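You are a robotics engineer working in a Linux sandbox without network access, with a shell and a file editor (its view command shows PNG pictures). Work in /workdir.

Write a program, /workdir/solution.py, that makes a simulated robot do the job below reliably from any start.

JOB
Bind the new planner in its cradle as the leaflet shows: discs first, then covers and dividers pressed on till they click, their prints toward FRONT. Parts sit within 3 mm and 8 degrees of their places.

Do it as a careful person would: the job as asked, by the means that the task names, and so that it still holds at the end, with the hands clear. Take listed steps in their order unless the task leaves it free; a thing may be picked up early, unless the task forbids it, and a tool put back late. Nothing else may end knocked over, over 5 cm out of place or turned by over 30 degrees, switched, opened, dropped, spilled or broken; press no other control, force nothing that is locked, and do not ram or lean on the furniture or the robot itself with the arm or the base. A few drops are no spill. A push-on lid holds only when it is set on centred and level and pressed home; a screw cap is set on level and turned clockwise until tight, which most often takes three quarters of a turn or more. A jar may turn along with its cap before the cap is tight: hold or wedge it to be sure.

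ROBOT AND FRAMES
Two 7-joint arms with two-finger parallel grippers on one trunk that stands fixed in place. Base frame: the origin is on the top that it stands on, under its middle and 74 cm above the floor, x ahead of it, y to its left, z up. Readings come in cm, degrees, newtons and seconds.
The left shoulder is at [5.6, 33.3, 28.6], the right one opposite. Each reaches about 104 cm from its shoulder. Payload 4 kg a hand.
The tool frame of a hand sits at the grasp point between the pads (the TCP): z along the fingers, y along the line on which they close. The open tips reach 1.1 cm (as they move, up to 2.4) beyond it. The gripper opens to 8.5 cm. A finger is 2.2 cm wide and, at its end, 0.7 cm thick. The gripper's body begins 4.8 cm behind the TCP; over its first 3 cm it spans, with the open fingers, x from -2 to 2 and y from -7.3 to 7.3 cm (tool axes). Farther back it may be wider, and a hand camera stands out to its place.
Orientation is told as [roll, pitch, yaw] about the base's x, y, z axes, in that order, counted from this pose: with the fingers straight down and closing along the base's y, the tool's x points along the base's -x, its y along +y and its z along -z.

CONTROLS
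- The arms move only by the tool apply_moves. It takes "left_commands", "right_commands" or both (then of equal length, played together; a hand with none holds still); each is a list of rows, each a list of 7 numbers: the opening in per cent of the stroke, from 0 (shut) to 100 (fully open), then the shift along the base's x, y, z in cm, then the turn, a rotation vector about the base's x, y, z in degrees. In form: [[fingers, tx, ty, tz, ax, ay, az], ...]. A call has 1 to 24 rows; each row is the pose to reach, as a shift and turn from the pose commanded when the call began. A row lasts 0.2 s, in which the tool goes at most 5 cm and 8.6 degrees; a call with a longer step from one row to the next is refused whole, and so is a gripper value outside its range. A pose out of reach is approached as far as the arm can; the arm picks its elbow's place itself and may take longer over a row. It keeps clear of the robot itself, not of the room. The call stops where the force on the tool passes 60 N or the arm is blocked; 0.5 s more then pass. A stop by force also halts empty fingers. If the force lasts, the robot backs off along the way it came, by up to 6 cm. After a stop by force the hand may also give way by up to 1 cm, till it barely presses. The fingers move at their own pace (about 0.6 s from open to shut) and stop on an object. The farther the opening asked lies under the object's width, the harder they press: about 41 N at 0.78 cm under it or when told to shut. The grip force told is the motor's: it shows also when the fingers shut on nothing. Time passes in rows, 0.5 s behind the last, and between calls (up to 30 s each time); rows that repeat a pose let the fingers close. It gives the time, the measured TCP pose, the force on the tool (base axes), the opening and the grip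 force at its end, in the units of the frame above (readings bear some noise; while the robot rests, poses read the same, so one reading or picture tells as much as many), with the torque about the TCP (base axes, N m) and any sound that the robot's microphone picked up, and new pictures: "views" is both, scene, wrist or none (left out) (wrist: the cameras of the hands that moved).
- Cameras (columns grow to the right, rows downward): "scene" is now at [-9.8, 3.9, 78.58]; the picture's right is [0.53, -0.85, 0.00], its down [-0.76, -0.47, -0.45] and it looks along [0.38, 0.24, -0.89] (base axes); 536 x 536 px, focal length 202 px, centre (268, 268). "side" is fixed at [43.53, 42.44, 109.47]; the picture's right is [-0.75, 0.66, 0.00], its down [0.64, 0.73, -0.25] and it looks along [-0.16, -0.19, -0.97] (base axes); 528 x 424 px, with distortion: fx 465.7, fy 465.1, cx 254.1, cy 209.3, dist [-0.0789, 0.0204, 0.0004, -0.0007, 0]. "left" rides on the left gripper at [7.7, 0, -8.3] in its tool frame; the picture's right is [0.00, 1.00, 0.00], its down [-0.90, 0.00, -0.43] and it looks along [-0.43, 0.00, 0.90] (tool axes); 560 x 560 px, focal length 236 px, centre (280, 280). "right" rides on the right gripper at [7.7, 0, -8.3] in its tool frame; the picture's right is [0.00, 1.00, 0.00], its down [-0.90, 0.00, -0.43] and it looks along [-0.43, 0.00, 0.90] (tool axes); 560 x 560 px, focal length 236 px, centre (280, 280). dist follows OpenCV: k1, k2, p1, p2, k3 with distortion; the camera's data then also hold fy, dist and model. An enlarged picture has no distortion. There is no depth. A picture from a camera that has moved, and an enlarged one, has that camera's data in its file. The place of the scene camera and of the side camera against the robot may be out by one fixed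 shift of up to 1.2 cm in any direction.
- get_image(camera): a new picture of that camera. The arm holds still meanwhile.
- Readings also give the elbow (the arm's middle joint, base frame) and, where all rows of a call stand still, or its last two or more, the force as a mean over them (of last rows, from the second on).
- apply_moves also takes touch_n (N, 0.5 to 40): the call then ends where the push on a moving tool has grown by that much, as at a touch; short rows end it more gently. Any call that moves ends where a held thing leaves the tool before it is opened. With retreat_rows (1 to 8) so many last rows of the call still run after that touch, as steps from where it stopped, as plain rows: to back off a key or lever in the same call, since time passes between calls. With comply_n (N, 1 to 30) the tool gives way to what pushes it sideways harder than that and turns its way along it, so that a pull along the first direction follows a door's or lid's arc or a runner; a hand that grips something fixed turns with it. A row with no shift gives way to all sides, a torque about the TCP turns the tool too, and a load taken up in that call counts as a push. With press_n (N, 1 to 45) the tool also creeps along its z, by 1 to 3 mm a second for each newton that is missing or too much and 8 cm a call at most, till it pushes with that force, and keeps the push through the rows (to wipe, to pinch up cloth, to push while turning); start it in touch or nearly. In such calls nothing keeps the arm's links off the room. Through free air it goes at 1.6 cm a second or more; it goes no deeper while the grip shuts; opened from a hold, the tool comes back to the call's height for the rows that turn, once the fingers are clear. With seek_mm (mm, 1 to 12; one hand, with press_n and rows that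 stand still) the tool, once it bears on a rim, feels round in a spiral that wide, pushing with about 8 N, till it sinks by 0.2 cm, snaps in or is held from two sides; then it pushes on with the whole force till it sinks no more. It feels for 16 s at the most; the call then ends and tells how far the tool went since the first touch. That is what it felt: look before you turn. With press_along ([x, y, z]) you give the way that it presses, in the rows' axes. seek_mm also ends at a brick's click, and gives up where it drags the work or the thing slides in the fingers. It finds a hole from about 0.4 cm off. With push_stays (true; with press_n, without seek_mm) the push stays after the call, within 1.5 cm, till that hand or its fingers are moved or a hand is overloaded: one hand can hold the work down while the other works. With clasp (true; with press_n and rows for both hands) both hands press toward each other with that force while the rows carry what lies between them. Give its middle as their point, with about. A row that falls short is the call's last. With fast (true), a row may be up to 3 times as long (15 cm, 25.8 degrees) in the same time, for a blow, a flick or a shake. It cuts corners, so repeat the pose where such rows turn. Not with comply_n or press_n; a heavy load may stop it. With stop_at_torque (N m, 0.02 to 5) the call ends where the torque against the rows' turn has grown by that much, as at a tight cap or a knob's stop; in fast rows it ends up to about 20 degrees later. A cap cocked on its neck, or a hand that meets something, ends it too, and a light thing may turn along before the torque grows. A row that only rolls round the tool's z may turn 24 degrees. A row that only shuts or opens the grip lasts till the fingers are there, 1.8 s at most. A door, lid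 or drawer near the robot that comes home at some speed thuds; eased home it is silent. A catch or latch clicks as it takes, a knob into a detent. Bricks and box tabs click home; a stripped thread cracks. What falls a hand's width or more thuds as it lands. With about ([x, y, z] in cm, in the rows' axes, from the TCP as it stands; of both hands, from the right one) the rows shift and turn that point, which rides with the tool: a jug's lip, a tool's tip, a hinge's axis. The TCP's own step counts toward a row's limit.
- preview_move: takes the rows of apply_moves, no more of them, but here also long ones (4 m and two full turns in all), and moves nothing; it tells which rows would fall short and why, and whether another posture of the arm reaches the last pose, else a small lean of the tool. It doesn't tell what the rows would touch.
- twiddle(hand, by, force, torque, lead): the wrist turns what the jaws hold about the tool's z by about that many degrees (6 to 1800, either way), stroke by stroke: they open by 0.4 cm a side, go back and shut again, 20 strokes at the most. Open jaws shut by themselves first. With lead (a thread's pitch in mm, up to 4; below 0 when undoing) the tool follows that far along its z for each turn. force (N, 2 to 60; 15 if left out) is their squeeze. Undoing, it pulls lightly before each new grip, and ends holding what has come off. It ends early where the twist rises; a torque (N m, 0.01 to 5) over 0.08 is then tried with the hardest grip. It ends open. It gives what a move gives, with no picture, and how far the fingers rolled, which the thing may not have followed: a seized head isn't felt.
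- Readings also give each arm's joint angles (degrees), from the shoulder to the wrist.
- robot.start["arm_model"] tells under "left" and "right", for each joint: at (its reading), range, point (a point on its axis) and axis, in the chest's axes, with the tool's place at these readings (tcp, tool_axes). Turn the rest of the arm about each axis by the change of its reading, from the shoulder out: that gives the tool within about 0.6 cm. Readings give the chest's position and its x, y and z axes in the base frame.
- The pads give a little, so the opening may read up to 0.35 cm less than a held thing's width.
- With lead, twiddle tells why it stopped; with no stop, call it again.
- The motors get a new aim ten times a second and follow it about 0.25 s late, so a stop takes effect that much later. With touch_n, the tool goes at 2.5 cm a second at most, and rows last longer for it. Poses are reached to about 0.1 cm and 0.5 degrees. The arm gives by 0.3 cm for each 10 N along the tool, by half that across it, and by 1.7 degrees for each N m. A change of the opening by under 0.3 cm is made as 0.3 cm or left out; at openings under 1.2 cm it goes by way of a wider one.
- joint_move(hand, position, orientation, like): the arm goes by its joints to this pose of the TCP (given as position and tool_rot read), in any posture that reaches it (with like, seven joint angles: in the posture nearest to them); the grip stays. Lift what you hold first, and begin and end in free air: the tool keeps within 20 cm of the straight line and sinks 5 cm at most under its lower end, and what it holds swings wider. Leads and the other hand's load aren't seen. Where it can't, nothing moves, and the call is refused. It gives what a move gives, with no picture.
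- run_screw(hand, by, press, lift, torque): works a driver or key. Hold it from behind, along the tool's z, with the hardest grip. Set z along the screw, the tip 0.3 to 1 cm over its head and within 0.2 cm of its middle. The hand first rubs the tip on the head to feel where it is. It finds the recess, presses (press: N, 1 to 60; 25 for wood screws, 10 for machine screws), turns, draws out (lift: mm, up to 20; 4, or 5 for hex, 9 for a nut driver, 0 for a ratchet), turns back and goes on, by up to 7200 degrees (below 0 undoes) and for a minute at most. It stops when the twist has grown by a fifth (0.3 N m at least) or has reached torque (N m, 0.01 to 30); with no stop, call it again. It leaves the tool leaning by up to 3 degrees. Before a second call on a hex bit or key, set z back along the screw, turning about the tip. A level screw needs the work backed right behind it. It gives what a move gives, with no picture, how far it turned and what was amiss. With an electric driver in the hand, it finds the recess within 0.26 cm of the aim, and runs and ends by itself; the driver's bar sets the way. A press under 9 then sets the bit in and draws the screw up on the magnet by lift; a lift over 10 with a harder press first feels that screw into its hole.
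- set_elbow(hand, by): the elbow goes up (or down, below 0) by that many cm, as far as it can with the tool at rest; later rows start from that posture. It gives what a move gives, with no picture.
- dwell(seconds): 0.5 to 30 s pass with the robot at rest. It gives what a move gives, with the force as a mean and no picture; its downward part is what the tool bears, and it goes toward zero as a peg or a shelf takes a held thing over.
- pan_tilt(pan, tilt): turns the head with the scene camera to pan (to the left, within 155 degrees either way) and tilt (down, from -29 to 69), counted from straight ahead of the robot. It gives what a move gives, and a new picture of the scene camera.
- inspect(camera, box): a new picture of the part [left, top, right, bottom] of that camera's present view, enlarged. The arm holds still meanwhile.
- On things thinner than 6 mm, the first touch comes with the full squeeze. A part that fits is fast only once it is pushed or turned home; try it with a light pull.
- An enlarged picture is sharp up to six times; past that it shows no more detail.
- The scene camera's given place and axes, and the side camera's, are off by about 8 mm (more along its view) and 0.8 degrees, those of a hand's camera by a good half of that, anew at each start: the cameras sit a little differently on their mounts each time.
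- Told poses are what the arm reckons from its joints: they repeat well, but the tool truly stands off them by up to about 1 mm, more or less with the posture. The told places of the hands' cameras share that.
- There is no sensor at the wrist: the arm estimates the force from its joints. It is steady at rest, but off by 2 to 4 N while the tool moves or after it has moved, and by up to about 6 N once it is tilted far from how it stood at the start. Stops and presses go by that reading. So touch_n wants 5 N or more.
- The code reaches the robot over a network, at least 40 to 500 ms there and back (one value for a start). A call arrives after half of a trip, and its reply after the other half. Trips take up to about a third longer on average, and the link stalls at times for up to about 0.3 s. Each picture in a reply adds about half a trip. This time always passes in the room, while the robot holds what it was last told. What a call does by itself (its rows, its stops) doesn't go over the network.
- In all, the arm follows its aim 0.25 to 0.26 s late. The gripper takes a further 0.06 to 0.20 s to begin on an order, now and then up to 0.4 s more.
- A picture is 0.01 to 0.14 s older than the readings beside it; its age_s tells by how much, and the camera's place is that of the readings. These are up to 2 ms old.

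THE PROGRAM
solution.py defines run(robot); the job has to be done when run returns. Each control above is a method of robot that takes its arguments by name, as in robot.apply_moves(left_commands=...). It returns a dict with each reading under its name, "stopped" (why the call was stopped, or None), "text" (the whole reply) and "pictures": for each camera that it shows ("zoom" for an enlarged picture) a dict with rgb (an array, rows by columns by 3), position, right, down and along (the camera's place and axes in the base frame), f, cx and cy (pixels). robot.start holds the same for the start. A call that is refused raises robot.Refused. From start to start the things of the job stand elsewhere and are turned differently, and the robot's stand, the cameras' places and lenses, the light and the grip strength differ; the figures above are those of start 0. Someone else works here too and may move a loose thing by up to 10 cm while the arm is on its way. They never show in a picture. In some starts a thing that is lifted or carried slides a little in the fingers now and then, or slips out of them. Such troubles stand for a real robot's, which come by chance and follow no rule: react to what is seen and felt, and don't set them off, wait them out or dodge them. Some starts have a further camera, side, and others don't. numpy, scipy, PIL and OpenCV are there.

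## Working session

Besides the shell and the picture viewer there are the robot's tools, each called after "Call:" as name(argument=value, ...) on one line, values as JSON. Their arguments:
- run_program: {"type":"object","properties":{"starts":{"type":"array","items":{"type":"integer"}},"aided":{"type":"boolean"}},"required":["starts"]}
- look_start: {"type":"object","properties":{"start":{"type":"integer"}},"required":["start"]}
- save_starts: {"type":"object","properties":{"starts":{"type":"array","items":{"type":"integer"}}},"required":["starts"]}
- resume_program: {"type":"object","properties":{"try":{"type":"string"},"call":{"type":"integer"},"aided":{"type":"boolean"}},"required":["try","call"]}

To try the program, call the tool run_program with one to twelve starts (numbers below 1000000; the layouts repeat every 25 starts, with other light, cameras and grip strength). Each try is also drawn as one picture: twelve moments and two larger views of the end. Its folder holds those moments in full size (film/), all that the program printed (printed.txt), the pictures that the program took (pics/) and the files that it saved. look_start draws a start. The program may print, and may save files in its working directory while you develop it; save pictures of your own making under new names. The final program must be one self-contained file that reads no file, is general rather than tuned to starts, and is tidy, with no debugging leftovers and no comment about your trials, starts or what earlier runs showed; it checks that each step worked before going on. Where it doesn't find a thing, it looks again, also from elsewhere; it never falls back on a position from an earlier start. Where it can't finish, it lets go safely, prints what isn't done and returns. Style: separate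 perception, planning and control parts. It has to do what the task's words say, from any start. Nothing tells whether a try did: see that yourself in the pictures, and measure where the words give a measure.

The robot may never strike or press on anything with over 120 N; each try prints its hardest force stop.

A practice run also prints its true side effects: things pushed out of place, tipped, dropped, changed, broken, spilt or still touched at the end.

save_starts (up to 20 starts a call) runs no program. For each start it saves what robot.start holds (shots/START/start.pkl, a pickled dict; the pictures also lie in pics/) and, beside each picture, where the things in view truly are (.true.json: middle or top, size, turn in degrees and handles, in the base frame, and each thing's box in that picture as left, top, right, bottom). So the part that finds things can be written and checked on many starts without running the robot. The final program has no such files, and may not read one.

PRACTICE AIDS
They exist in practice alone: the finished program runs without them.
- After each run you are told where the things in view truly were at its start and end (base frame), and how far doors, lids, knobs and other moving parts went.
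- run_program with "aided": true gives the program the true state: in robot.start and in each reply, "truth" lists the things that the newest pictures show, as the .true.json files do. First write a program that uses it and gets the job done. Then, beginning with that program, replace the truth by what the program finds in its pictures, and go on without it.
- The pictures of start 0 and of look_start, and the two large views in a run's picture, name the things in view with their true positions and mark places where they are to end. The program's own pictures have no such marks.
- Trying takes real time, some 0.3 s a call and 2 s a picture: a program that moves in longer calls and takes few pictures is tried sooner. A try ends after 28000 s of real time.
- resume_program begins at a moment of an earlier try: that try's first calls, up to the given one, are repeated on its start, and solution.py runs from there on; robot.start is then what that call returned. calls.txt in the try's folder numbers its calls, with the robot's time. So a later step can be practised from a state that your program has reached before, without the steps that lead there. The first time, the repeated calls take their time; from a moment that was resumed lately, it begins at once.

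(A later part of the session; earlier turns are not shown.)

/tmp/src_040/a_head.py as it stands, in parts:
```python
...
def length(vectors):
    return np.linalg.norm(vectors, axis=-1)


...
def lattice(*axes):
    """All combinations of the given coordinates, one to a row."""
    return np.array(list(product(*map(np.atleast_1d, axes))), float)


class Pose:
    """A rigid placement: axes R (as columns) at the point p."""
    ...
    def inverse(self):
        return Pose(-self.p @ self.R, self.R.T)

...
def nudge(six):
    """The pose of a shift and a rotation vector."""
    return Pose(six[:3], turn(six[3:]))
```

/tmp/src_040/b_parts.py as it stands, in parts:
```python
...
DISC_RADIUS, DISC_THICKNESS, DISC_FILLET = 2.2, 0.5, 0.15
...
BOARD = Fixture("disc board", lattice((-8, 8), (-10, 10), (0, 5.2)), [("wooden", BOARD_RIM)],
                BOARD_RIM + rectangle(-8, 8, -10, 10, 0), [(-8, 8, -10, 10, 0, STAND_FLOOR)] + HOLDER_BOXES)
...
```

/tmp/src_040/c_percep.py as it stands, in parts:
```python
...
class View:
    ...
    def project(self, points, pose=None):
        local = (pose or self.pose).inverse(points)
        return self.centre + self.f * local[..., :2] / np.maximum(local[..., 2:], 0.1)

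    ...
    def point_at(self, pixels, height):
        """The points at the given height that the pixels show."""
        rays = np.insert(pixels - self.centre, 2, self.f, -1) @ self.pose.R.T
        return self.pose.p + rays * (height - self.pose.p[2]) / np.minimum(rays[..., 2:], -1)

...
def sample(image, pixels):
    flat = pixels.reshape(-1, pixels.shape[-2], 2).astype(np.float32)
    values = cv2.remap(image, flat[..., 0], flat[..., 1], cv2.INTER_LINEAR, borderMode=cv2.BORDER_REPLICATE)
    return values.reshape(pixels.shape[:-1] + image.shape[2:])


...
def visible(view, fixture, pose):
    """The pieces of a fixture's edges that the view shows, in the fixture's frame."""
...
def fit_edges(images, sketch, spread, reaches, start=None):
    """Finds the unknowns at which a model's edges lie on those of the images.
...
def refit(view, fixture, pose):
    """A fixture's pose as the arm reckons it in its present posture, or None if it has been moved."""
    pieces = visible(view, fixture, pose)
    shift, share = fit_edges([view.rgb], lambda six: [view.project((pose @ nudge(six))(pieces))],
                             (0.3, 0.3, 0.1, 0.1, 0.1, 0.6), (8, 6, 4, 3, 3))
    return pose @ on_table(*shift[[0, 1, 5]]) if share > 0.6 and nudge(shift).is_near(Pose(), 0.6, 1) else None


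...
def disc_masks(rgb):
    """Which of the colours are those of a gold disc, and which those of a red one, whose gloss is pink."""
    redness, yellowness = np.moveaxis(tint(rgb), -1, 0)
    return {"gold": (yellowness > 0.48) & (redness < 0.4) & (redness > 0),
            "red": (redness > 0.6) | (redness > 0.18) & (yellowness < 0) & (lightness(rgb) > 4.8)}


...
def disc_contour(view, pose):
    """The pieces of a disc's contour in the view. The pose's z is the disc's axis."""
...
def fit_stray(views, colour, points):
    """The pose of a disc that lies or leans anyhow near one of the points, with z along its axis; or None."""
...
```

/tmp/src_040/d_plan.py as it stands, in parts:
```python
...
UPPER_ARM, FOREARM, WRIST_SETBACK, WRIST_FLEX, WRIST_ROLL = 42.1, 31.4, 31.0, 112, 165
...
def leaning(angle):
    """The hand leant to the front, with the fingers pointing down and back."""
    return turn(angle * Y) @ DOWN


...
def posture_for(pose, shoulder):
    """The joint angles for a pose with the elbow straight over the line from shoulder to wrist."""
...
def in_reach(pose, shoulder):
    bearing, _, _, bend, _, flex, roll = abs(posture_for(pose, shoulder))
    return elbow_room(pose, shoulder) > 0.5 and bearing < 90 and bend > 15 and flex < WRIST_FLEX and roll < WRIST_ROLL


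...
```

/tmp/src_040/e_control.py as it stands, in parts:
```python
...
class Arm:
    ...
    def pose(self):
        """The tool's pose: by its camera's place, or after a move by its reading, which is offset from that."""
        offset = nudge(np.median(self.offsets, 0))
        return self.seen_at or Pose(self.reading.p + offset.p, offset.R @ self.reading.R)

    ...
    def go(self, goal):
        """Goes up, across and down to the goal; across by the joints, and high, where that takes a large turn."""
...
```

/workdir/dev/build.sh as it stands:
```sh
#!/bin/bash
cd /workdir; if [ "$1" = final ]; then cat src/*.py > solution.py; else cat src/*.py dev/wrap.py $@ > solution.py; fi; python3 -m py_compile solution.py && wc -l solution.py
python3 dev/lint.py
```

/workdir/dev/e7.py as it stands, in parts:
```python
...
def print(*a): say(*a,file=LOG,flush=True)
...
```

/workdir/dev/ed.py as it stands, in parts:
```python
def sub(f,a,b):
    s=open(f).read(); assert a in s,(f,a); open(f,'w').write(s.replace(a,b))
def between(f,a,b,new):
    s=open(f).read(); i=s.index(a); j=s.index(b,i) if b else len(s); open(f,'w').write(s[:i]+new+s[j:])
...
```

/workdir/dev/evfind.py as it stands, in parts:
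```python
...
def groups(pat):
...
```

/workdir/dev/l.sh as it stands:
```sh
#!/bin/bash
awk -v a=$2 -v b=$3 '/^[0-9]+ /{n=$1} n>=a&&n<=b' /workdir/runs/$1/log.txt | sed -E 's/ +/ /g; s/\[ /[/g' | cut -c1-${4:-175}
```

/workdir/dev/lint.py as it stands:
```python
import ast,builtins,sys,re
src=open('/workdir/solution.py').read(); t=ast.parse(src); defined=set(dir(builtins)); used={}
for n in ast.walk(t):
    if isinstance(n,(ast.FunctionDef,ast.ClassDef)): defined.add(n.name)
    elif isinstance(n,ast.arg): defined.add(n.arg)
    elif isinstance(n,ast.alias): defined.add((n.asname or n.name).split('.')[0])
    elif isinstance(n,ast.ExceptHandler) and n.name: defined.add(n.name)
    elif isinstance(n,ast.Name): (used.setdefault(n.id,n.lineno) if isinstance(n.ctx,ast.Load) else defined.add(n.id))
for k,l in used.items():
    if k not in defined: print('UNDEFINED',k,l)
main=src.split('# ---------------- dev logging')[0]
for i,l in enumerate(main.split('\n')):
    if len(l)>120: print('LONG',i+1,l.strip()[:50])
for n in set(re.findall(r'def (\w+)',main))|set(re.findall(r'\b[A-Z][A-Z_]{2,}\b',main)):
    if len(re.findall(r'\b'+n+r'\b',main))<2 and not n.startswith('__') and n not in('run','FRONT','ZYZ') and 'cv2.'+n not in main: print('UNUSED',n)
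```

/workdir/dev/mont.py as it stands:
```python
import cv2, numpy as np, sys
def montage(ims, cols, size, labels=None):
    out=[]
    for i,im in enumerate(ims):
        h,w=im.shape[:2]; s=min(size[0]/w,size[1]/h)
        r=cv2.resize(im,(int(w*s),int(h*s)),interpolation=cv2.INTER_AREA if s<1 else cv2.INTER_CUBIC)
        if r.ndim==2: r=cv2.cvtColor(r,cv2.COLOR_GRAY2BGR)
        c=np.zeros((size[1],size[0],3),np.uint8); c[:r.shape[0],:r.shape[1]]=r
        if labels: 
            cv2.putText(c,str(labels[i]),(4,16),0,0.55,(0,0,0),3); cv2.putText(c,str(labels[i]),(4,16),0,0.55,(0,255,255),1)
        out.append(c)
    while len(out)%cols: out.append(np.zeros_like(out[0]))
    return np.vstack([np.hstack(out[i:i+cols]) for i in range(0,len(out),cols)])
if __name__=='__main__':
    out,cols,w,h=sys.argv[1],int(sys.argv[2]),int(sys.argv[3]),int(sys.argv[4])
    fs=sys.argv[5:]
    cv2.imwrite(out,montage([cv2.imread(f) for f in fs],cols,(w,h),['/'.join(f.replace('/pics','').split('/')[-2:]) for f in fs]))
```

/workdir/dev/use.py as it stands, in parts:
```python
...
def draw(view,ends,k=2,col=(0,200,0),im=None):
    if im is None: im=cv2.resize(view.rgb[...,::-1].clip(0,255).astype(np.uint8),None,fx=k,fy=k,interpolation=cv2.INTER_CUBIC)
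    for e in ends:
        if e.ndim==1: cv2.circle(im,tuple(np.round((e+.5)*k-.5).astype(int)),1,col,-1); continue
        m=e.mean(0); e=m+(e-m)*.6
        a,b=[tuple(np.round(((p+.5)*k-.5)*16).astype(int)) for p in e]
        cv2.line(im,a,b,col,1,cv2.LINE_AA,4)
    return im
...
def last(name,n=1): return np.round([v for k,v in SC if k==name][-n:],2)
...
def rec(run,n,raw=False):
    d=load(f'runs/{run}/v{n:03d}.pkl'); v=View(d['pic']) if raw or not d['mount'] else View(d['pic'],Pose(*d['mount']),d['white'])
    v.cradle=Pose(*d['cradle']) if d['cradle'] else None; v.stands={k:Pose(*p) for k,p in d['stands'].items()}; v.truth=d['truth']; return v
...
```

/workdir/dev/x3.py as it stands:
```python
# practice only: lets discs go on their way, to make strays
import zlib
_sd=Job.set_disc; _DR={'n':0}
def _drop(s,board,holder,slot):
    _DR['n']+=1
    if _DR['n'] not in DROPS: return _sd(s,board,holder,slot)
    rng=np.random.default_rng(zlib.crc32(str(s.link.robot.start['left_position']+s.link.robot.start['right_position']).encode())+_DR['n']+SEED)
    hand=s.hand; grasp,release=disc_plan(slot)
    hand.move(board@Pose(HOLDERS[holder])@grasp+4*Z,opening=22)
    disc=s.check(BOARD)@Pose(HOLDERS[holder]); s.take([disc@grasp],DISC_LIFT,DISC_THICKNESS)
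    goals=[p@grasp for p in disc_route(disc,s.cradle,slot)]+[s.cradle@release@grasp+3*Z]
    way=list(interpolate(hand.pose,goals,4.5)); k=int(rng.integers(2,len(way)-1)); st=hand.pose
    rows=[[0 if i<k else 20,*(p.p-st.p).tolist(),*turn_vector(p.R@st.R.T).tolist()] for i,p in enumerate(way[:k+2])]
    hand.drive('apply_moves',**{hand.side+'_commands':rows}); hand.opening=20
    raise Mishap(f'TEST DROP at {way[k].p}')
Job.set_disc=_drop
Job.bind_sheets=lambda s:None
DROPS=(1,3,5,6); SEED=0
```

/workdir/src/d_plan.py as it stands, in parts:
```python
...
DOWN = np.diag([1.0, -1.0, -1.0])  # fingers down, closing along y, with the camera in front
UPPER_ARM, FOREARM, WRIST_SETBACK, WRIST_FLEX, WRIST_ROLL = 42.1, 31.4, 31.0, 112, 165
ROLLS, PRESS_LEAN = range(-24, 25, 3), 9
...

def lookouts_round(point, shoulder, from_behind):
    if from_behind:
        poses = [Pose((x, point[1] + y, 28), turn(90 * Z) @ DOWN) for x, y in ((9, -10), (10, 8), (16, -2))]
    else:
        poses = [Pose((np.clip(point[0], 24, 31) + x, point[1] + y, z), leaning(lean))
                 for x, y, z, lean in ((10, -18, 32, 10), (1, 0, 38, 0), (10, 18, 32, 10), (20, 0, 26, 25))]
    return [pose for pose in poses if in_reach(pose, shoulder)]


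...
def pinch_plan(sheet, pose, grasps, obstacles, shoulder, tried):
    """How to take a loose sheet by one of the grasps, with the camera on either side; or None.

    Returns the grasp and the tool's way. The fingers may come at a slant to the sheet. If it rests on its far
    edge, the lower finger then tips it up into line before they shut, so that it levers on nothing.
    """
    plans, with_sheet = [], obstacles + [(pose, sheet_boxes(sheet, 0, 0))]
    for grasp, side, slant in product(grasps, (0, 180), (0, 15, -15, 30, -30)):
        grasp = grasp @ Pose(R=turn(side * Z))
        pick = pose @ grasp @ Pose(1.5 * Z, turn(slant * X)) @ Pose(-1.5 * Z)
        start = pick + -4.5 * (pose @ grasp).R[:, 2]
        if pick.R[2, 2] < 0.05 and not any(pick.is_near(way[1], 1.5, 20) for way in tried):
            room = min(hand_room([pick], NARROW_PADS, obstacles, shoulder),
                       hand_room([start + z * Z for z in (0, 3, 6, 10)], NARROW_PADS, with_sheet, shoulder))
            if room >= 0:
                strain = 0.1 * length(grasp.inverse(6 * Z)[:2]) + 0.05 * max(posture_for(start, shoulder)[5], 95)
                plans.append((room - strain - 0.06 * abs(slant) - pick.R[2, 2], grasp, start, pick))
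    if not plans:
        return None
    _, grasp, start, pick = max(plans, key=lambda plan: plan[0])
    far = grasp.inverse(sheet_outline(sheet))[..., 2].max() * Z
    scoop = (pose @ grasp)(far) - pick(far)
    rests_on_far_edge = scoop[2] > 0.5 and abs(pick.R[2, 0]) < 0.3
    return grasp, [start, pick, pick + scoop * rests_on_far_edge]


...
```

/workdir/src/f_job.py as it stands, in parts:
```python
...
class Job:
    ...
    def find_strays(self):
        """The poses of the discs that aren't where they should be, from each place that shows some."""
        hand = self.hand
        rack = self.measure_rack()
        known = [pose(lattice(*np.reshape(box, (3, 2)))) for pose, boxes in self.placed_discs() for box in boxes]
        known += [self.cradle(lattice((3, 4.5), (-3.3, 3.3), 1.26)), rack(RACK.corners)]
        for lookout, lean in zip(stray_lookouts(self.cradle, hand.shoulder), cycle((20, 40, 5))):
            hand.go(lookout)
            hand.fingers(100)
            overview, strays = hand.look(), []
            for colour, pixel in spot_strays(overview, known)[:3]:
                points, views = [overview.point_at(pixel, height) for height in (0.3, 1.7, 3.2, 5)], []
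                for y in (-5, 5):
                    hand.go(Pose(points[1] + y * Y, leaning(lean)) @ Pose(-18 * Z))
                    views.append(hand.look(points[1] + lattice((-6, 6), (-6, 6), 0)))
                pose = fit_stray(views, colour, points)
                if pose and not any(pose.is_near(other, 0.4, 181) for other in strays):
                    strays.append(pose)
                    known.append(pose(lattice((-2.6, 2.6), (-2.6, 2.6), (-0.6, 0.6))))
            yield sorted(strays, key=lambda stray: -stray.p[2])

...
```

```bash
cd /workdir; cat dev/ed.py; cat > /tmp/e.py <<'E'
exec(open('/workdir/dev/ed.py').read())
sub(D,"42.1, 31.4, 31.0, 112, 165","42.1, 31.4, 31.0, 112, 172")
sub(D,"""            if room >= 0:
                strain = 0.1 * length(grasp.inverse(6 * Z)[:2]) + 0.05 * max(posture_for(start, shoulder)[5], 95)
""","""            flex, roll = abs(posture_for(start, shoulder)[5:])
            if room >= 0 and roll < WRIST_ROLL - 7:
                strain = 0.1 * length(grasp.inverse(6 * Z)[:2]) + 0.05 * max(flex, 95)
""")
sub(D,"""def lookouts_round(""",'''def disc_lookouts(point, lean, shoulder):
    """Two places for a close look at a disc, with the hand leaning by this much or as the arm needs it; or none."""
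    for distance, more in product((18, 26), (0, 15, 30)):
        poses = [Pose(point + y * Y, leaning(lean + more)) @ Pose(-distance * Z) for y in (-5, 5)]
        if all(in_reach(pose, shoulder) and pose.p[0] > shoulder[0] + 12 for pose in poses):
            return poses
    return []


def lookouts_round(''')
sub(F,"""                for y in (-5, 5):
                    hand.go(Pose(points[1] + y * Y, leaning(lean)) @ Pose(-18 * Z))
""","""                for closer in disc_lookouts(points[1], lean, hand.shoulder):
                    hand.go(closer)
""")
sub(F,"pose = fit_stray(views, colour, points)","pose = views and fit_stray(views, colour, points)")
E
python3 /tmp/e.py
cat > dev/t8.py <<'E'
exec(open('dev/use.py').read())
vs=[rec('041_start5',n) for n in (159,161)]; ov=rec('041_start5',148)
points=[ov.point_at(np.array([216.66,212.96]),h) for h in (0.3,1.7,3.2,5)]; print(points[0])
p=fit_stray(vs,'gold',points); print(p.p,p.R[:,2])
cv2.imwrite('/tmp/a.png',np.hstack([draw(v,disc_contour(v,p),1) for v in vs]+[cv2.cvtColor(disc_masks(vs[0].rgb)['gold'].astype(np.uint8)*255,cv2.COLOR_GRAY2BGR)]))
E
python3 dev/t8.py
```

```text
def sub(f,a,b):
    s=open(f).read(); assert a in s,(f,a); open(f,'w').write(s.replace(a,b))
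def between(f,a,b,new):
    s=open(f).read(); i=s.index(a); j=s.index(b,i) if b else len(s); open(f,'w').write(s[:i]+new+s[j:])
A,B,C,D,E,F=['/workdir/src/'+n+'.py' for n in('a_head','b_parts','c_percep','d_plan','e_control','f_job')]; W='/workdir/dev/wrap.py'
[25.18 27.35  0.3 ]
[25.83 27.04 -0.93] [-0.85  0.21 -0.48]
```

View /tmp/a.png

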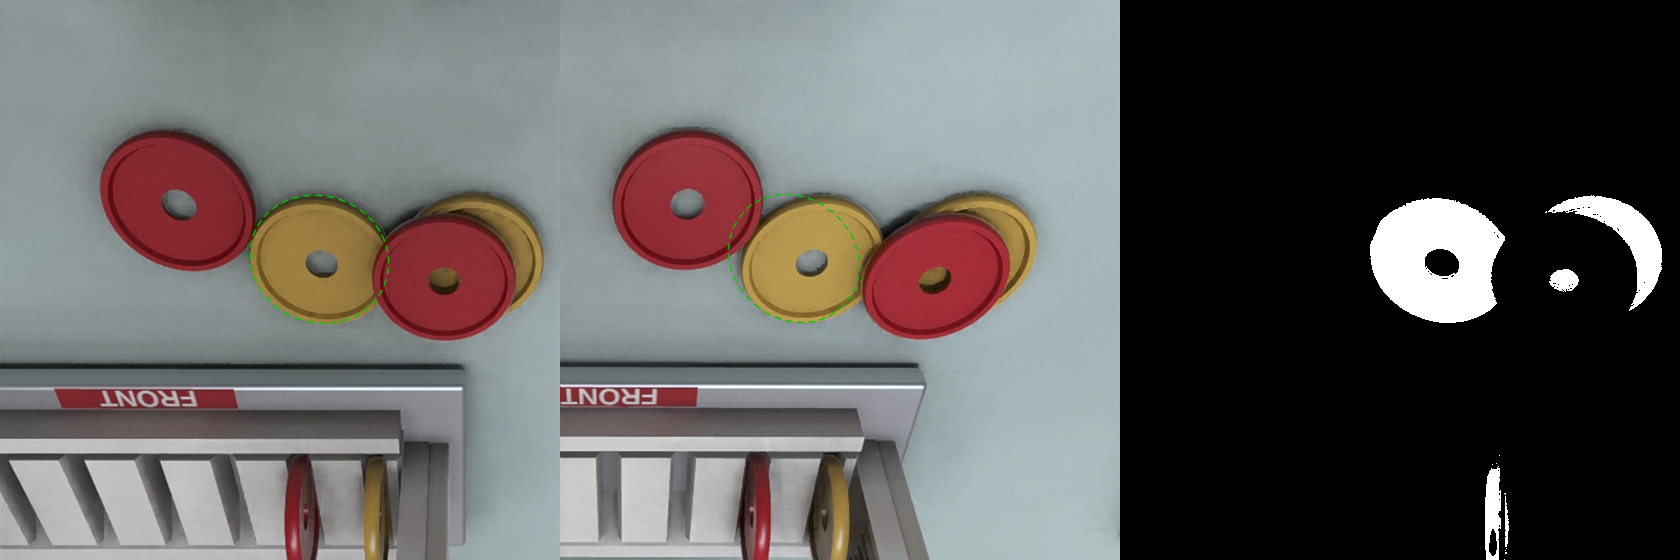

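```bash
cd /workdir; cat > dev/evstray.py <<'E'
exec(open('dev/use.py').read())
errs=[]
for d in sorted(glob.glob('runs/0[234]*')):
    run=d[5:]
    if not os.path.exists(d+'/log.txt') or run<'020': continue
    L=open(d+'/log.txt').read().split('\n'); ins=[]; 
    for l in L:
        m=re.match(r'(\d+) (inspect|get_image) \w+ find_strays?',l)
        if m and m[2]=='get_image': ov=int(m[1])
        elif m: ins.append(int(m[1]))
        if '* spot_strays' in l: sp=[(c,np.array(p.split(),float)) for c,p in re.findall(r'\((\w+) \[(.*?)\]\)',l)]
        if '* fit_stray' in l and len(ins)>1 and sp:
            c,px=sp.pop(0)
            try: o=rec(run,ov); vs=[rec(run,n) for n in ins[-2:]]
            except FileNotFoundError: continue
            pts=[o.point_at(px,h) for h in (0.3,1.7,3.2,5)]; t=time.time(); p=fit_stray(vs,c,pts); t=time.time()-t
            T=[np.array(x['centre']) for v in vs for x in (v.truth or []) if c in x['name'] and 'disc' in x['name'] and 'centre' in x]
            e=min([length(x-p.p) for x in T],default=-1) if p else None
            errs.append(e)
            if e is None or e>0.25: print(run,ins[-1],c,pts[0],p and (p.p,p.R[:,2]),e,round(t,1))
print(len(errs),np.median([e for e in errs if e]))
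E
python3 dev/evstray.py
cat > /tmp/e.py <<'E'
exec(open('/workdir/dev/ed.py').read())
between(C,"    spread, fits = (1, 1, 1, 25, 25), []","def fit_held_disc",'''    shifts, spread, fits = lattice(np.arange(-2, 2.1, 0.5), np.arange(-2, 2.1, 0.5), 0), (1, 1, 1, 25, 25), []

    def filled(probes):
        return np.mean([sample(mask, view.project(probes)) for view, mask in zip(views, masks)], (0, -1)) / 100

    def sketch(five):
        return [disc_contour(view, guess @ nudge([*five, 0])) for view in views]

    for guess in (Pose(point, axes) for point in points for axes in tilts):
        guess += shifts[filled(guess(face) + shifts[:, None]).argmax()]
        rough, _ = fit_edges(masks, sketch, spread, (30, 20, 12, 8))
        exact, share = fit_edges([view.rgb for view in views], sketch, spread, (6, 4, 3), rough)
        pose = guess @ nudge([*exact, 0])
        fits.append((pose, share * filled(pose(face)) * (pose(face)[:, 2].min() > -0.2)))
    pose, score = max(fits, key=lambda fit: fit[1])
    return pose + max(DISC_THICKNESS / 2 - pose.p[2], 0) * Z if score > 0.25 else None


''')
E
python3 /tmp/e.py; echo NEW; python3 dev/evstray.py
```

```text
032_start13 182 red [ 20.63 -58.26   0.3 ] (array([ 20.9 , -57.2 ,   1.17]), array([ 0.77, -0.15,  0.62])) 0.6168485360920853 0.9
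041_start5 161 gold [25.18 27.35  0.3 ] (array([25.83, 27.04, -0.93]), array([-0.85,  0.21, -0.48])) 1.39858065798171 0.9
62 0.08654091104828537
NEW
032_start13 173 red [ 20.83 -57.82   0.3 ] (array([ 20.79, -57.39,   1.23]), array([0.24, 0.03, 0.97])) 0.6316024549957278 0.7
032_start13 182 red [ 20.63 -58.26   0.3 ] (array([ 21.06, -57.24,   1.48]), array([0.09, 0.  , 1.  ])) 0.26813926895019274 0.8
62 0.06712022255563724
```

```bash
cd /workdir; cat > /tmp/e.py <<'E'
exec(open('/workdir/dev/ed.py').read())
sub(C,'''    def sketch(five):
        return [disc_contour(view, guess @ nudge([*five, 0])) for view in views]

    for guess in (Pose(point, axes) for point in points for axes in tilts):
        guess += shifts[filled(guess(face) + shifts[:, None]).argmax()]
''','''    for point, axes in product(points, tilts):
        guess = Pose(point + shifts[filled(Pose(point, axes)(face) + shifts[:, None]).argmax()], axes)

        def sketch(five):
            return [disc_contour(view, guess @ nudge([*five, 0])) for view in views]

''')
E
python3 /tmp/e.py; dev/build.sh dev/x3.py
```

```text
1692 solution.py
```

Call:
run_program(starts=[5], aided=true)

```text
start 5: the program ran to its end; ended at 731 s after 451 calls; force stops 0; side effects: none; picture: runs/042_start5/film.png
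truly, at the start (base frame, cm): binding cradle middle [18.0, 33.0, 3.6], turned 90.0 degrees; gold binding disc middle [25.3, 9.3, 3.0], turned -176.0 degrees; red binding disc middle [26.2, -4.2, 3.0], turned -176.0 degrees; gold binding disc middle [17.4, 6.5, 3.0], turned -176.0 degrees; red binding disc middle [17.8, 2.0, 3.0], turned -176.0 degrees; gold binding disc middle [25.9, 0.3, 3.0], turned -176.0 degrees; red binding disc middle [25.6, 4.8, 3.0], turned -176.0 degrees; gold binding disc middle [18.1, -2.5, 3.0], turned -176.0 degrees; plain cover middle [27.0, 61.0, 7.2], turned 76.0 degrees; december divider middle [18.9, 63.0, 7.4], turned 76.0 degrees; november divider middle [30.8, 60.1, 7.3], turned 76.0 degrees; october divider middle [14.5, 64.1, 7.4], turned 76.0 degrees; floral cover middle [23.0, 62.0, 7.2], turned 76.0 degrees; cover rack middle [22.8, 62.1, 1.7], turned 76.0 degrees; disc board middle [21.7, 2.3, 1.0], turned 94.0 degrees
truly, at the end (base frame, cm): binding cradle middle [18.0, 33.0, 3.6], turned 90.0 degrees; gold binding disc middle [18.0, 35.5, 3.4], turned 0.0 degrees; red binding disc middle [17.9, 33.0, 3.4], turned 0.0 degrees; gold binding disc middle [18.0, 25.4, 3.4], turned 0.0 degrees; red binding disc middle [18.1, 38.1, 3.4], turned 0.0 degrees; gold binding disc middle [17.9, 30.4, 3.4], turned 0.0 degrees; red binding disc middle [18.2, 27.9, 3.4], turned -180.0 degrees; gold binding disc middle [18.2, 40.6, 3.4], turned 0.0 degrees; plain cover middle [27.0, 61.0, 7.2], turned 76.0 degrees; december divider middle [18.9, 63.0, 7.4], turned 76.0 degrees; november divider middle [30.8, 60.1, 7.3], turned 76.0 degrees; october divider middle [14.5, 64.1, 7.4], turned 76.0 degrees; floral cover middle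 [23.0, 62.0, 7.2], turned 76.0 degrees
```

Call:
run_program(starts=[10,4,100], aided=true)

```text
start 10: the program ran to its end; ended at 536 s after 305 calls; force stops 0; side effects: none; picture: runs/043_start10/film.png
truly, at the start (base frame, cm): binding cradle middle [18.0, -32.0, 3.6], turned 90.0 degrees; gold binding disc middle [24.8, -56.2, 3.0], turned -171.0 degrees; red binding disc middle [27.0, -69.5, 3.0], turned -171.0 degrees; gold binding disc middle [17.3, -59.7, 3.0], turned -171.0 degrees; red binding disc middle [18.0, -64.1, 3.0], turned -171.0 degrees; gold binding disc middle [26.3, -65.0, 3.0], turned -171.0 degrees; red binding disc middle [25.6, -60.6, 3.0], turned -171.0 degrees; gold binding disc middle [18.7, -68.5, 3.0], turned -171.0 degrees; plain cover middle [26.0, -2.0, 7.2], turned 94.0 degrees; december divider middle [17.7, -2.5, 7.4], turned 94.0 degrees; november divider middle [29.9, -1.8, 7.3], turned 94.0 degrees; october divider middle [13.1, -2.8, 7.4], turned 94.0 degrees; floral cover middle [21.8, -2.3, 7.2], turned 94.0 degrees; cover rack middle [21.7, -2.3, 1.7], turned 94.0 degrees; disc board middle [21.9, -63.5, 1.0], turned 99.0 degrees
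truly, at the end (base frame, cm): binding cradle middle [18.0, -32.0, 3.6], turned 90.0 degrees; gold binding disc middle [18.2, -29.5, 3.4], turned 0.0 degrees; red binding disc middle [-36.5, -82.1, 2.2], turned -158.0 degrees; gold binding disc middle [17.9, -39.6, 3.4], turned 0.0 degrees; red binding disc middle [18.2, -27.0, 3.4], turned 0.0 degrees; gold binding disc middle [17.9, -34.6, 3.4], turned 0.0 degrees; red binding disc middle [18.1, -37.1, 3.4], turned -180.0 degrees; gold binding disc middle [17.9, -24.4, 3.4], turned 0.0 degrees; plain cover middle [26.0, -2.0, 7.2], turned 94.0 degrees; december divider middle [17.7, -2.5, 7.4], turned 94.0 degrees; november divider middle [29.9, -1.8, 7.3], turned 94.0 degrees; october divider middle [13.1, -2.8, 7.4], turned 94.0 degrees; floral cover middle [21.8, -2.3, 7.2], turned 94.0 degrees
Stopped, since a disc is missing. Not done: red disc 4, plain cover, December divider, November divider, October divider, floral cover.

start 4: the program ran to its end; ended at 612 s after 362 calls; force stops 0; side effects: none; picture: runs/043_start4/film.png
truly, at the start (base frame, cm): binding cradle middle [18.0, -27.0, 3.6], turned 90.0 degrees; gold binding disc middle [25.4, -51.0, 3.0], turned -176.0 degrees; red binding disc middle [26.4, -64.5, 3.0], turned -176.0 degrees; gold binding disc middle [17.6, -53.9, 3.0], turned -176.0 degrees; red binding disc middle [17.9, -58.4, 3.0], turned -176.0 degrees; gold binding disc middle [26.1, -60.0, 3.0], turned -176.0 degrees; red binding disc middle [25.7, -55.5, 3.0], turned -176.0 degrees; gold binding disc middle [18.2, -62.8, 3.0], turned -176.0 degrees; plain cover middle [26.5, 3.8, 7.2], turned 96.0 degrees; december divider middle [18.2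, 2.9, 7.4], turned 96.0 degrees; november divider middle [30.4, 4.3, 7.3], turned 96.0 degrees; october divider middle [13.7, 2.4, 7.4], turned 96.0 degrees; floral cover middle [22.4, 3.4, 7.2], turned 96.0 degrees; disc board middle [21.8, -58.1, 1.0], turned 94.0 degrees; cover rack middle [22.2, 3.4, 1.7], turned 96.0 degrees
truly, at the end (base frame, cm): binding cradle middle [18.0, -27.0, 3.6], turned 90.0 degrees; gold binding disc middle [18.1, -24.5, 3.4], turned 0.0 degrees; red binding disc middle [18.0, -21.9, 3.4], turned 0.0 degrees; gold binding disc middle [18.0, -34.6, 3.4], turned -1.0 degrees; red binding disc middle [17.8, -27.0, 3.4], turned 0.0 degrees; gold binding disc middle [18.2, -29.6, 3.4], turned -180.0 degrees; red binding disc middle [18.2, -32.1, 3.4], turned 180.0 degrees; gold binding disc middle [17.8, -19.4, 3.4], turned 0.0 degrees; plain cover middle [26.5, 3.8, 7.2], turned 96.0 degrees; december divider middle [18.2, 2.9, 7.4], turned 96.0 degrees; november divider middle [30.4, 4.3, 7.3], turned 96.0 degrees; october divider middle [13.7, 2.4, 7.4], turned 96.0 degrees; floral cover middle [22.4, 3.4, 7.2], turned 96.0 degrees

start 100: the program ran to its end; ended at 2425 s after 1180 calls; force stops 0; side effects: pl disc4 on the floor; picture: runs/043_start100/film.png
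truly, at the start (base frame, cm): binding cradle middle [18.0, 23.0, 3.6], turned 90.0 degrees; gold binding disc middle [25.3, -1.1, 3.0], turned -178.0 degrees; red binding disc middle [25.8, -14.6, 3.0], turned -178.0 degrees; gold binding disc middle [17.4, -3.6, 3.0], turned -178.0 degrees; red binding disc middle [17.5, -8.1, 3.0], turned -178.0 degrees; gold binding disc middle [25.6, -10.1, 3.0], turned -178.0 degrees; red binding disc middle [25.4, -5.6, 3.0], turned -178.0 degrees; gold binding disc middle [17.7, -12.6, 3.0], turned -178.0 degrees; plain cover middle [25.3, 52.7, 7.2], turned 73.0 degrees; december divider middle [17.3, 55.1, 7.4], turned 73.0 degrees; november divider middle [29.0, 51.6, 7.3], turned 73.0 degrees; october divider middle [12.9, 56.4, 7.4], turned 73.0 degrees; floral cover middle [21.3, 53.9, 7.2], turned 73.0 degrees; cover rack middle [21.1, 54.0, 1.7], turned 73.0 degrees; disc board middle [21.4, -8.0, 1.0], turned 92.0 degrees
truly, at the end (base frame, cm): binding cradle middle [18.0, 23.0, 3.6], turned 90.0 degrees; gold binding disc middle [7.3, -6.0, 0.3], turned 13.0 degrees; red binding disc middle [22.0, 9.8, 0.3], turned -165.0 degrees; gold binding disc middle [17.9, 15.4, 3.4], turned 0.0 degrees; red binding disc middle [28.9, 4.9, 0.3], turned -19.0 degrees; gold binding disc middle [241.8, 19.1, -71.8], turned -10.0 degrees; red binding disc middle [18.1, 17.9, 3.4], turned 180.0 degrees; gold binding disc middle [18.1, 30.6, 3.4], turned 0.0 degrees; plain cover middle [25.3, 52.7, 7.2], turned 73.0 degrees; december divider middle [17.3, 55.1, 7.4], turned 73.0 degrees; november divider middle [29.0, 51.6, 7.3], turned 73.0 degrees; october divider middle [12.9, 56.4, 7.4], turned 73.0 degrees; floral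 cover middle [21.3, 53.9, 7.2], turned 73.0 degrees
Stopped, since a disc couldn't be set. Not done: gold disc 3, red disc 4, gold disc 5, red disc 6, plain cover, December divider, November divider, October divider, floral cover.
```

```bash
cd /workdir; dev/r.sh 043 | grep -v "DROP at : $"
```

```text
== 043_start10 
68 DROP at : [98 !!Mishap it slipped out of the fingers] 
112 DROP at : 153:disc[25.1, -42.1, 0.5, 0.99] [159 !!Mishap it slipped out of the fingers] 180:disc[25.4, -66.7, 1.9, 0.92] 184:disc[26.9, -45.5, 0.3, 1.0] 232:disc[26.9, -45.5, 0.2, 1.0] [301 !!Trouble a disc is missing] END 536.1
== 043_start100 
112 DROP at : 153:disc[29.7, 4.9, 0.2, 1.0] 157:disc[21.9, 9.8, 0.2, 1.0] [164 !!Moved the disc board isn't where it was] 189:disc[29.9, 4.9, 0.3, 1.0] 193:disc[21.9, 9.8, 0.2, 1.0] [200 !!Moved the disc board isn't where it was] 225:disc[29.7, 4.9, 0.2, 1.0] 229:disc[21.9, 9.8, 0.2, 1.0] [236 !!Moved the disc board isn't where it was] 261:disc[29.7, 4.9, 0.2, 1.0] 265:disc[21.9, 9.8, 0.2, 1.0] [272 !!Moved the disc board isn't where it was] 297:disc[29.7, 4.9, 0.2, 1.0] 301:disc[22.0, 9.8, 0.2, 1.0] [308 !!Moved the disc board isn't where it was] 333:disc[29.6, 5.0, 0.2, 1.0] 337:disc[22.0, 9.8, 0.2, 1.0] [344 !!Moved the disc board isn't where it was] 369:disc[29.5, 4.9, 0.2, 1.0] 373:disc[21.9, 9.8, 0.2, 1.0] [380 !!Moved the disc board isn't where it was] 405:disc[29.3, 4.8, 0.6, 0.99] 409:disc[22.0, 9.8, 0.2, 1.0] [418 !!Moved the disc board isn't where it was] 443:disc[22.0, 9.8, 0.2, 1.0] 447:disc[29.2, 4.8, 0.7, 0.98] [456 !!Moved the disc board isn't where it was] 481:disc[29.2, 4.6, 0.6, 0.99] 485:disc[22.0, 9.8, 0.2, 1.0] [494 !!Moved the disc board isn't where it was] 519:disc[29.1, 4.8, 0.7, 0.98] 523:disc[22.0, 9.8, 0.3, 1.0] [532 !!Moved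 the disc board isn't where it was] 557:disc[22.0, 9.8, 0.3, 1.0] 561:disc[29.1, 4.8, 0.7, 0.98] [570 !!Moved the disc board isn't where it was] 595:disc[22.0, 9.8, 0.2, 1.0] 599:disc[29.0, 4.9, 0.6, 0.98] [608 !!Moved the disc board isn't where it was] 633:disc[22.0, 9.8, 0.2, 1.0] 637:disc[28.9, 4.9, 0.6, 0.98] [646 !!Moved the disc board isn't where it was] 671:disc[22.0, 9.8, 0.2, 1.0] 675:disc[28.9, 4.9, 0.6, 0.99] [684 !!Moved the disc board isn't where it was] 709:disc[28.9, 5.0, 0.6, 0.99] 713:disc[22.0, 9.8, 0.2, 1.0] [721 !!Moved the disc board isn't where it was] 746:disc[28.9, 5.0, 0.2, 1.0] 750:disc[22.0, 9.8, 0.2, 1.0] [757 !!Moved the disc board isn't where it was] 782:disc[28.8, 5.0, 0.2, 1.0] 786:disc[22.0, 9.8, 0.2, 1.0] [793 !!Moved the disc board isn't where it was] 818:disc[28.9, 5.0, 0.7, 0.98] 822:disc[22.0, 9.8, 0.3, 1.0] [831 !!Moved the disc board isn't where it was] 856:disc[22.0, 9.8, 0.2, 1.0] 860:disc[29.0, 5.0, 0.7, 0.98] [869 !!Moved the disc board isn't where it was] 894:disc[29.0, 5.0, 0.6, 0.99] 898:disc[22.0, 9.8, 0.2, 1.0] [907 !!Moved the disc board isn't where it was] 932:disc[29.0, 5.0, 0.6, 0.99] 936:disc[22.0, 9.8, 0.2, 1.0] [945 !!Moved the disc board isn't where it was] 970:disc[28.9, 5.0, 0.5, 0.99] 974:disc[22.0, 9.8, 0.2, 1.0] [983 !!Moved the disc board isn't where it was] 1008:disc[28.9, 4.9, 0.6, 0.99] 1012:disc[22.0, 9.8, 0.2, 1.0] [1021 !!Moved the disc board isn't where it was] 1046:disc[28.9, 5.0, 0.7, 0.99] 1050:disc[22.0, 9.8, 0.2, 1.0] [1059 !!Moved the disc board isn't where it was] 1084:disc[28.9, 5.1, 0.7, 0.98] 1088:disc[22.0, 9.8, 0.3, 1.0] [1097 !!Moved the disc board isn't where it was] 1122:disc[28.9, 5.1, 0.2, 1.0] 1126:disc[22.0, 9.8, 0.2, 1.0] [1133 !!Moved the disc board isn't where it was] 1158:disc[28.8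, 5.0, 0.2, 1.0] 1162:disc[22.1, 9.8, 0.3, 1.0] [1169 !!Moved the disc board isn't where it was] [1176 !!Trouble a disc couldn't be set] END 2424.6
== 043_start4 
112 DROP at : 153:disc[26.0, -53.7, 2.1, 1.0] 157:disc[26.0, -58.1, 2.2, 1.0] 161:disc[22.7, -44.8, 0.2, 1.0] 213:disc[26.0, -53.6, 2.1, 1.0] 217:disc[22.7, -44.8, 0.2, 1.0] 221:disc[25.4, -34.7, 0.2, 1.0] 273:disc[22.7, -44.8, 0.2, 1.0] 277:disc[25.4, -34.7, 0.3, 1.0] 324:disc[22.7, -44.8, 0.2, 1.0] END 612.1
```

```bash
cd /workdir; dev/l.sh 043_start100 158 168 200; cat > dev/t8.py <<'E'
exec(open('dev/use.py').read())
ims=[]
for run,n in (('043_start100',164),('043_start100',200)):
    v=rec(run,n); b=v.stands['disc board']; print(refit(v,BOARD,b),last('fit_edges'),len(visible(v,BOARD,b)))
    ims.append(draw(v,v.project(b(visible(v,BOARD,b))),1))
cv2.imwrite('/tmp/a.png',np.hstack(ims))
E
python3 dev/t8.py; grep -h "refit" -B1 runs/04[23]*/log.txt | grep -A1 "stand_disc\|check" | grep "disc board" | grep -v 043_start100 | awk '{print $(NF-9),$(NF-8),$(NF-7),$(NF-6)}' | head -0; grep -h "refit.*disc board" runs/042*/log.txt runs/043_start4/log.txt runs/043_start10/log.txt| sed -E 's/.*> ([0-9.]+) \(.disc board., ([0-9]+).*/\1,\2/' | tr '\n' ' '
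```

```text
158 stand_disc l 295.8 [28.86, 14.65, 18.64] [0.4, -20.0, 180.0] F [0.9, 0.2, 1.2] gap 5.47 q [15 21 -18 110 -5 66 -30]
159 stand_disc l 297.5 [31.53, 5.22, 18.59] [0.5, -29.6, -170.4] F [-1.3, -0.6, 1.2] gap 5.47 q [20 34 -17 94 -12 75 -41]
160 stand_disc l 299.4 [31.54, 5.28, 4.97] [0.5, -29.7, -170.5] F [0.8, -2.0, 3.2] gap 5.47 q [21 47 -16 100 -11 56 -36]
161 take l 301.6 [30.03, 4.91, 2.42] [1.1, -29.6, -170.3] F [0.7, -2.1, 1.1] gap 5.47 q [22 49 -16 103 -12 50 -35]
162 take l 303.8 [30.1, 4.94, 2.54] [1.0, -29.6, -170.3] F [0.2, -0.2, 4.2] gap 4.39 q [22 49 -16 103 -12 50 -36]
163 stand_disc l 309.1 [25.27, -2.99, 6.23] [0.4, 60.0, -87.4] F [0.2, 0.3, 3.2] gap 4.39 q [82 76 28 52 -3 111 -152]
164 inspect left check 
 * refit None 0.0 ('disc board', 0, array([0., 0., 0., 0., 0., 0.]))
 !! Moved the disc board isn't where it was ['fetch_stray', 'stand_disc', 'check']
165 let_go l 311.9 [25.26, -3.0, 26.01] [0.3, 30.1, -87.6] F [0.5, 0.5, 0.8] gap 4.39 q [84 38 29 72 -2 100 -149]
166 let_go J l 318.9 [29.95, 4.99, 25.99] [0.6, -29.4, -170.3] F [-0.8, -1.4, 2.0] gap 4.39 q [33 25 1 90 -20 87 -37]
167 let_go l 320.9 [30.13, 4.97, 9.64] [0.9, -29.8, -170.5] F [-0.4, -2.5, 4.5] gap 4.39 q [32 40 -1 102 -22 63 -28]
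168 let_go l 324.8 [30.1, 4.86, 2.53] [0.5, -29.4, -170.4] F [-1.2, -2.6, 4.9] gap 4.39 q [32 48 -1 103 -24 54 -25]
None [0.] 0
None [0.] 0
0.9,43 0.9,50 0.96,45 0.94,55 0.97,48 0.98,35 0.97,57 0.99,24 0.97,50 0.99,24 0.97,50 0.99,24 0.97,50 0.99,24 0.97,50 0.9,40 0.88,48 0.96,42 0.94,55 0.96,43 0.98,34 0.97,53 0.98,30 0.99,28 0.96,43 0.99,29 0.98,29 0.96,43 0.99,30 0.95,43 0.99,30 0.95,43 0.92,44 0.89,48 0.95,44 0.93,60 0.95,49 0.97,50 0.99,58 0.98,22 0.96,48 0.99,24 0.96,48 
```

View /tmp/a.png

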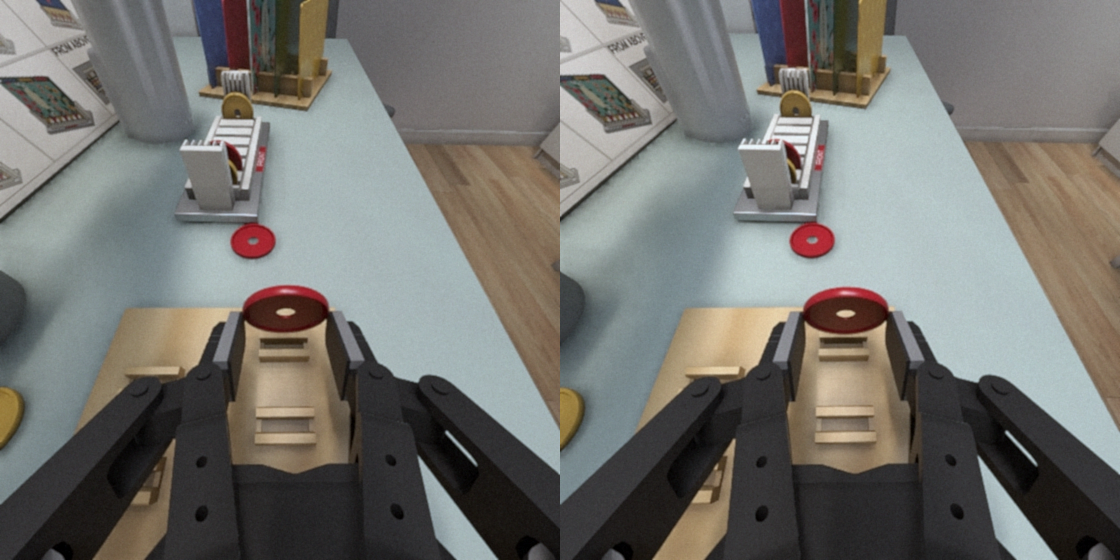

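```bash
cd /workdir; dev/l.sh 043_start10 93 100 200; python3 - <<'E'
import glob,re
for d in sorted(glob.glob('/workdir/runs/0*')):
    if d.split('/')[-1]<'018': continue
    try: L=open(d+'/log.txt').read().split('\n')
    except: continue
    for i,l in enumerate(L):
        if 'STOP' in l and 'left the' in l and (' set_disc' in l or 'stand_disc' in l):
            prev=[x for x in L[:i] if re.match(r'\d+ \w+ J? [lr] ',x)][-1]
            f=lambda l:re.match(r'(\d+) (\w+) J? [lr] ([\d.]+) (\[.*?\]) (\[.*?\])',l).groups()
            a,b=f(prev),f(l); print(d[14:],b[0],b[1],round(float(b[2])-float(a[2]),1),a[3],'->',b[3],b[4], L[-2][:70] if 'None' in L[-2] else '')
E
```

```text
93 inspect right measure 
 * fit_fixture <[21.91 -63.52 0. ] [0. 0. 9.2]> 0.98 
 * read_discs (None None None red None red gold) 
 * next_disc (3 5) 
94 _drop r 167.6 [28.4, -69.31, 9.58] [-0.2, -29.8, -170.7] F [-1.3, 0.5, -0.9] gap 1.89 q [-11 54 54 94 -16 63 74]
95 inspect right check 
 * refit <[21.85 -63.49 0. ] [0. 0. 9.21]> 0.95 ('disc board', 49, array([-0.05, 0.04, -0.06, -0. , -0.01, 0. ]))
96 take r 170.8 [28.34, -69.23, 5.47] [-0.3, -30.2, -170.6] F [0.4, 1.6, -1.0] gap 1.89 q [-13 58 51 95 -18 59 74]
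97 take r 172.5 [28.39, -69.24, 5.5] [-0.2, -30.2, -170.6] F [0.6, 1.6, -0.8] gap 0.48 q [-12 58 51 95 -18 59 74]
98 _drop r 174.0 [28.0, -63.25, 10.8] [9.6, -30.0, -177.8] F [0.1, -0.3, -0.7] gap 0.0 q [3 50 60 107 -15 56 64] STOP row 4 (right hand): the held thing left the tool;
 !! Mishap it slipped out of the fingers ['set_discs', '_drop', 'drive']
99 release r 175.4 [28.0, -63.23, 10.79] [9.6, -30.0, -177.8] F [-0.1, 1.2, -1.0] gap 1.2 q [3 50 60 107 -15 56 64]
100 let_go r 177.1 [29.44, -62.65, 13.41] [9.7, -29.9, -177.8] F [-0.6, -0.1, -1.1] gap 1.2 q [6 48 62 104 -13 61 63]
018_start0 45 set_disc 2.0 [26.77, -5.47, 5.53] -> [25.88, 15.36, 10.72] [0.6, -30.1, 179.7] END ['gold', 'red', 'gold', None, 'gold', 'red', 'gold'] [] 220.8
018_start7 31 set_disc 1.0 [26.86, -34.59, 9.76] -> [26.76, -34.6, 9.74] [-0.3, -30.1, -179.9] END ['gold', 'red', 'gold', None, None, 'red', 'gold'] [] 214.4
018_start7 92 set_disc 2.3 [29.23, -62.18, 5.5] -> [26.77, -38.72, 10.75] [0.5, -30.1, 180.0] END ['gold', 'red', 'gold', None, None, 'red', 'gold'] [] 214.4
018_start8 125 set_disc 1.6 [20.86, -2.82, 5.55] -> [23.61, 6.75, 10.74] [0.3, -30.3, -173.0] 
020_start0 99 set_disc 1.4 [20.33, -3.73, 4.49] -> [23.38, 0.79, 9.78] [0.1, -30.2, -179.0] END ['gold', 'red', 'gold', None, 'gold', 'red', 'gold'] [] 492.0
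021_start0 199 stand_disc 6.1 [27.33, 16.09, 26.04] -> [28.24, -0.13, 25.06] [0.1, 7.3, -109.5] END ['gold', 'red', 'gold', None, 'gold', 'red', 'gold'] [] 570.7
021_start13 42 set_disc 1.7 [27.42, -60.7, 5.49] -> [27.13, -55.64, 10.82] [0.2, -30.3, 179.9] END ['gold', 'red', 'gold', None, 'gold', 'red', 'gold'] [] 678.8
022_start103 93 set_disc 1.6 [19.59, -58.44, 5.44] -> [24.37, -47.55, 10.76] [0.5, -30.0, 179.3] 
022_start104 61 set_disc 2.2 [28.81, -59.77, 4.56] -> [28.43, -40.06, 9.76] [0.1, -29.9, -179.9] 
022_start107 61 set_disc 1.9 [29.76, -57.63, 4.55] -> [28.4, -37.13, 9.76] [0.5, -30.1, 179.8] 
022_start107 90 set_disc 2.1 [29.16, -62.28, 5.51] -> [26.94, -37.97, 10.75] [0.1, -29.9, 179.8] 
022_start114 61 set_disc 2.6 [29.47, -64.97, 4.52] -> [28.45, -36.62, 9.82] [0.0, -30.0, -179.9] END ['gold', 'red', 'gold', 'red', None, 'red', 'gold'] [] 413.6
022_start114 90 set_disc 2.0 [28.31, -69.5, 5.53] -> [27.26, -51.73, 10.76] [0.2, -30.2, -179.3] END ['gold', 'red', 'gold', 'red', None, 'red', 'gold'] [] 413.6
022_start114 205 stand_disc 4.8 [25.54, -42.28, 25.96] -> [28.58, -51.79, 25.89] [-0.2, 2.3, -133.5] END ['gold', 'red', 'gold', 'red', None, 'red', 'gold'] [] 413.6
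022_start114 240 stand_disc 1.2 [26.41, -62.7, 25.95] -> [26.52, -62.7, 13.21] [0.0, 49.7, -85.1] END ['gold', 'red', 'gold', 'red', None, 'red', 'gold'] [] 413.6
025_start104 93 set_disc 1.4 [27.7, -64.28, 5.38] -> [27.43, -57.61, 10.88] [0.2, -30.1, -176.8] 
025_start116 109 set_disc 2.4 [27.33, -64.72, 5.49] -> [26.81, -34.48, 10.77] [0.2, -30.2, 180.0] 
025_start122 29 set_disc 1.7 [30.67, -52.89, 4.5] -> [28.9, -44.59, 9.8] [0.4, -30.1, 177.2] 
032_start13 102 set_disc 2.2 [19.43, -62.94, 5.49] -> [25.17, -50.69, 10.74] [-0.1, -30.0, -179.6] END ['gold', 'red', 'gold', None, 'gold', None, 'gold'] [] 350.9
032_start13 116 set_disc 1.8 [27.4, -69.62, 5.45] -> [27.18, -60.97, 10.83] [0.4, -29.8, 179.9] END ['gold', 'red', 'gold', None, 'gold', None, 'gold'] [] 350.9
038_start0 143 set_disc 1.8 [18.91, -7.8, 5.5] -> [29.07, 5.46, 10.56] [24.1, -28.0, 168.3] END ['gold', 'red', 'gold', None, 'gold', 'red', 'gold'] [] 325.6
043_start10 159 stand_disc 3.6 [25.17, -42.12, 2.67] -> [26.67, -67.1, 6.68] [-10.5, -19.1, -164.2] END ['gold', 'red', 'gold', None, 'gold', 'red', 'gold'] [] 536.1
```

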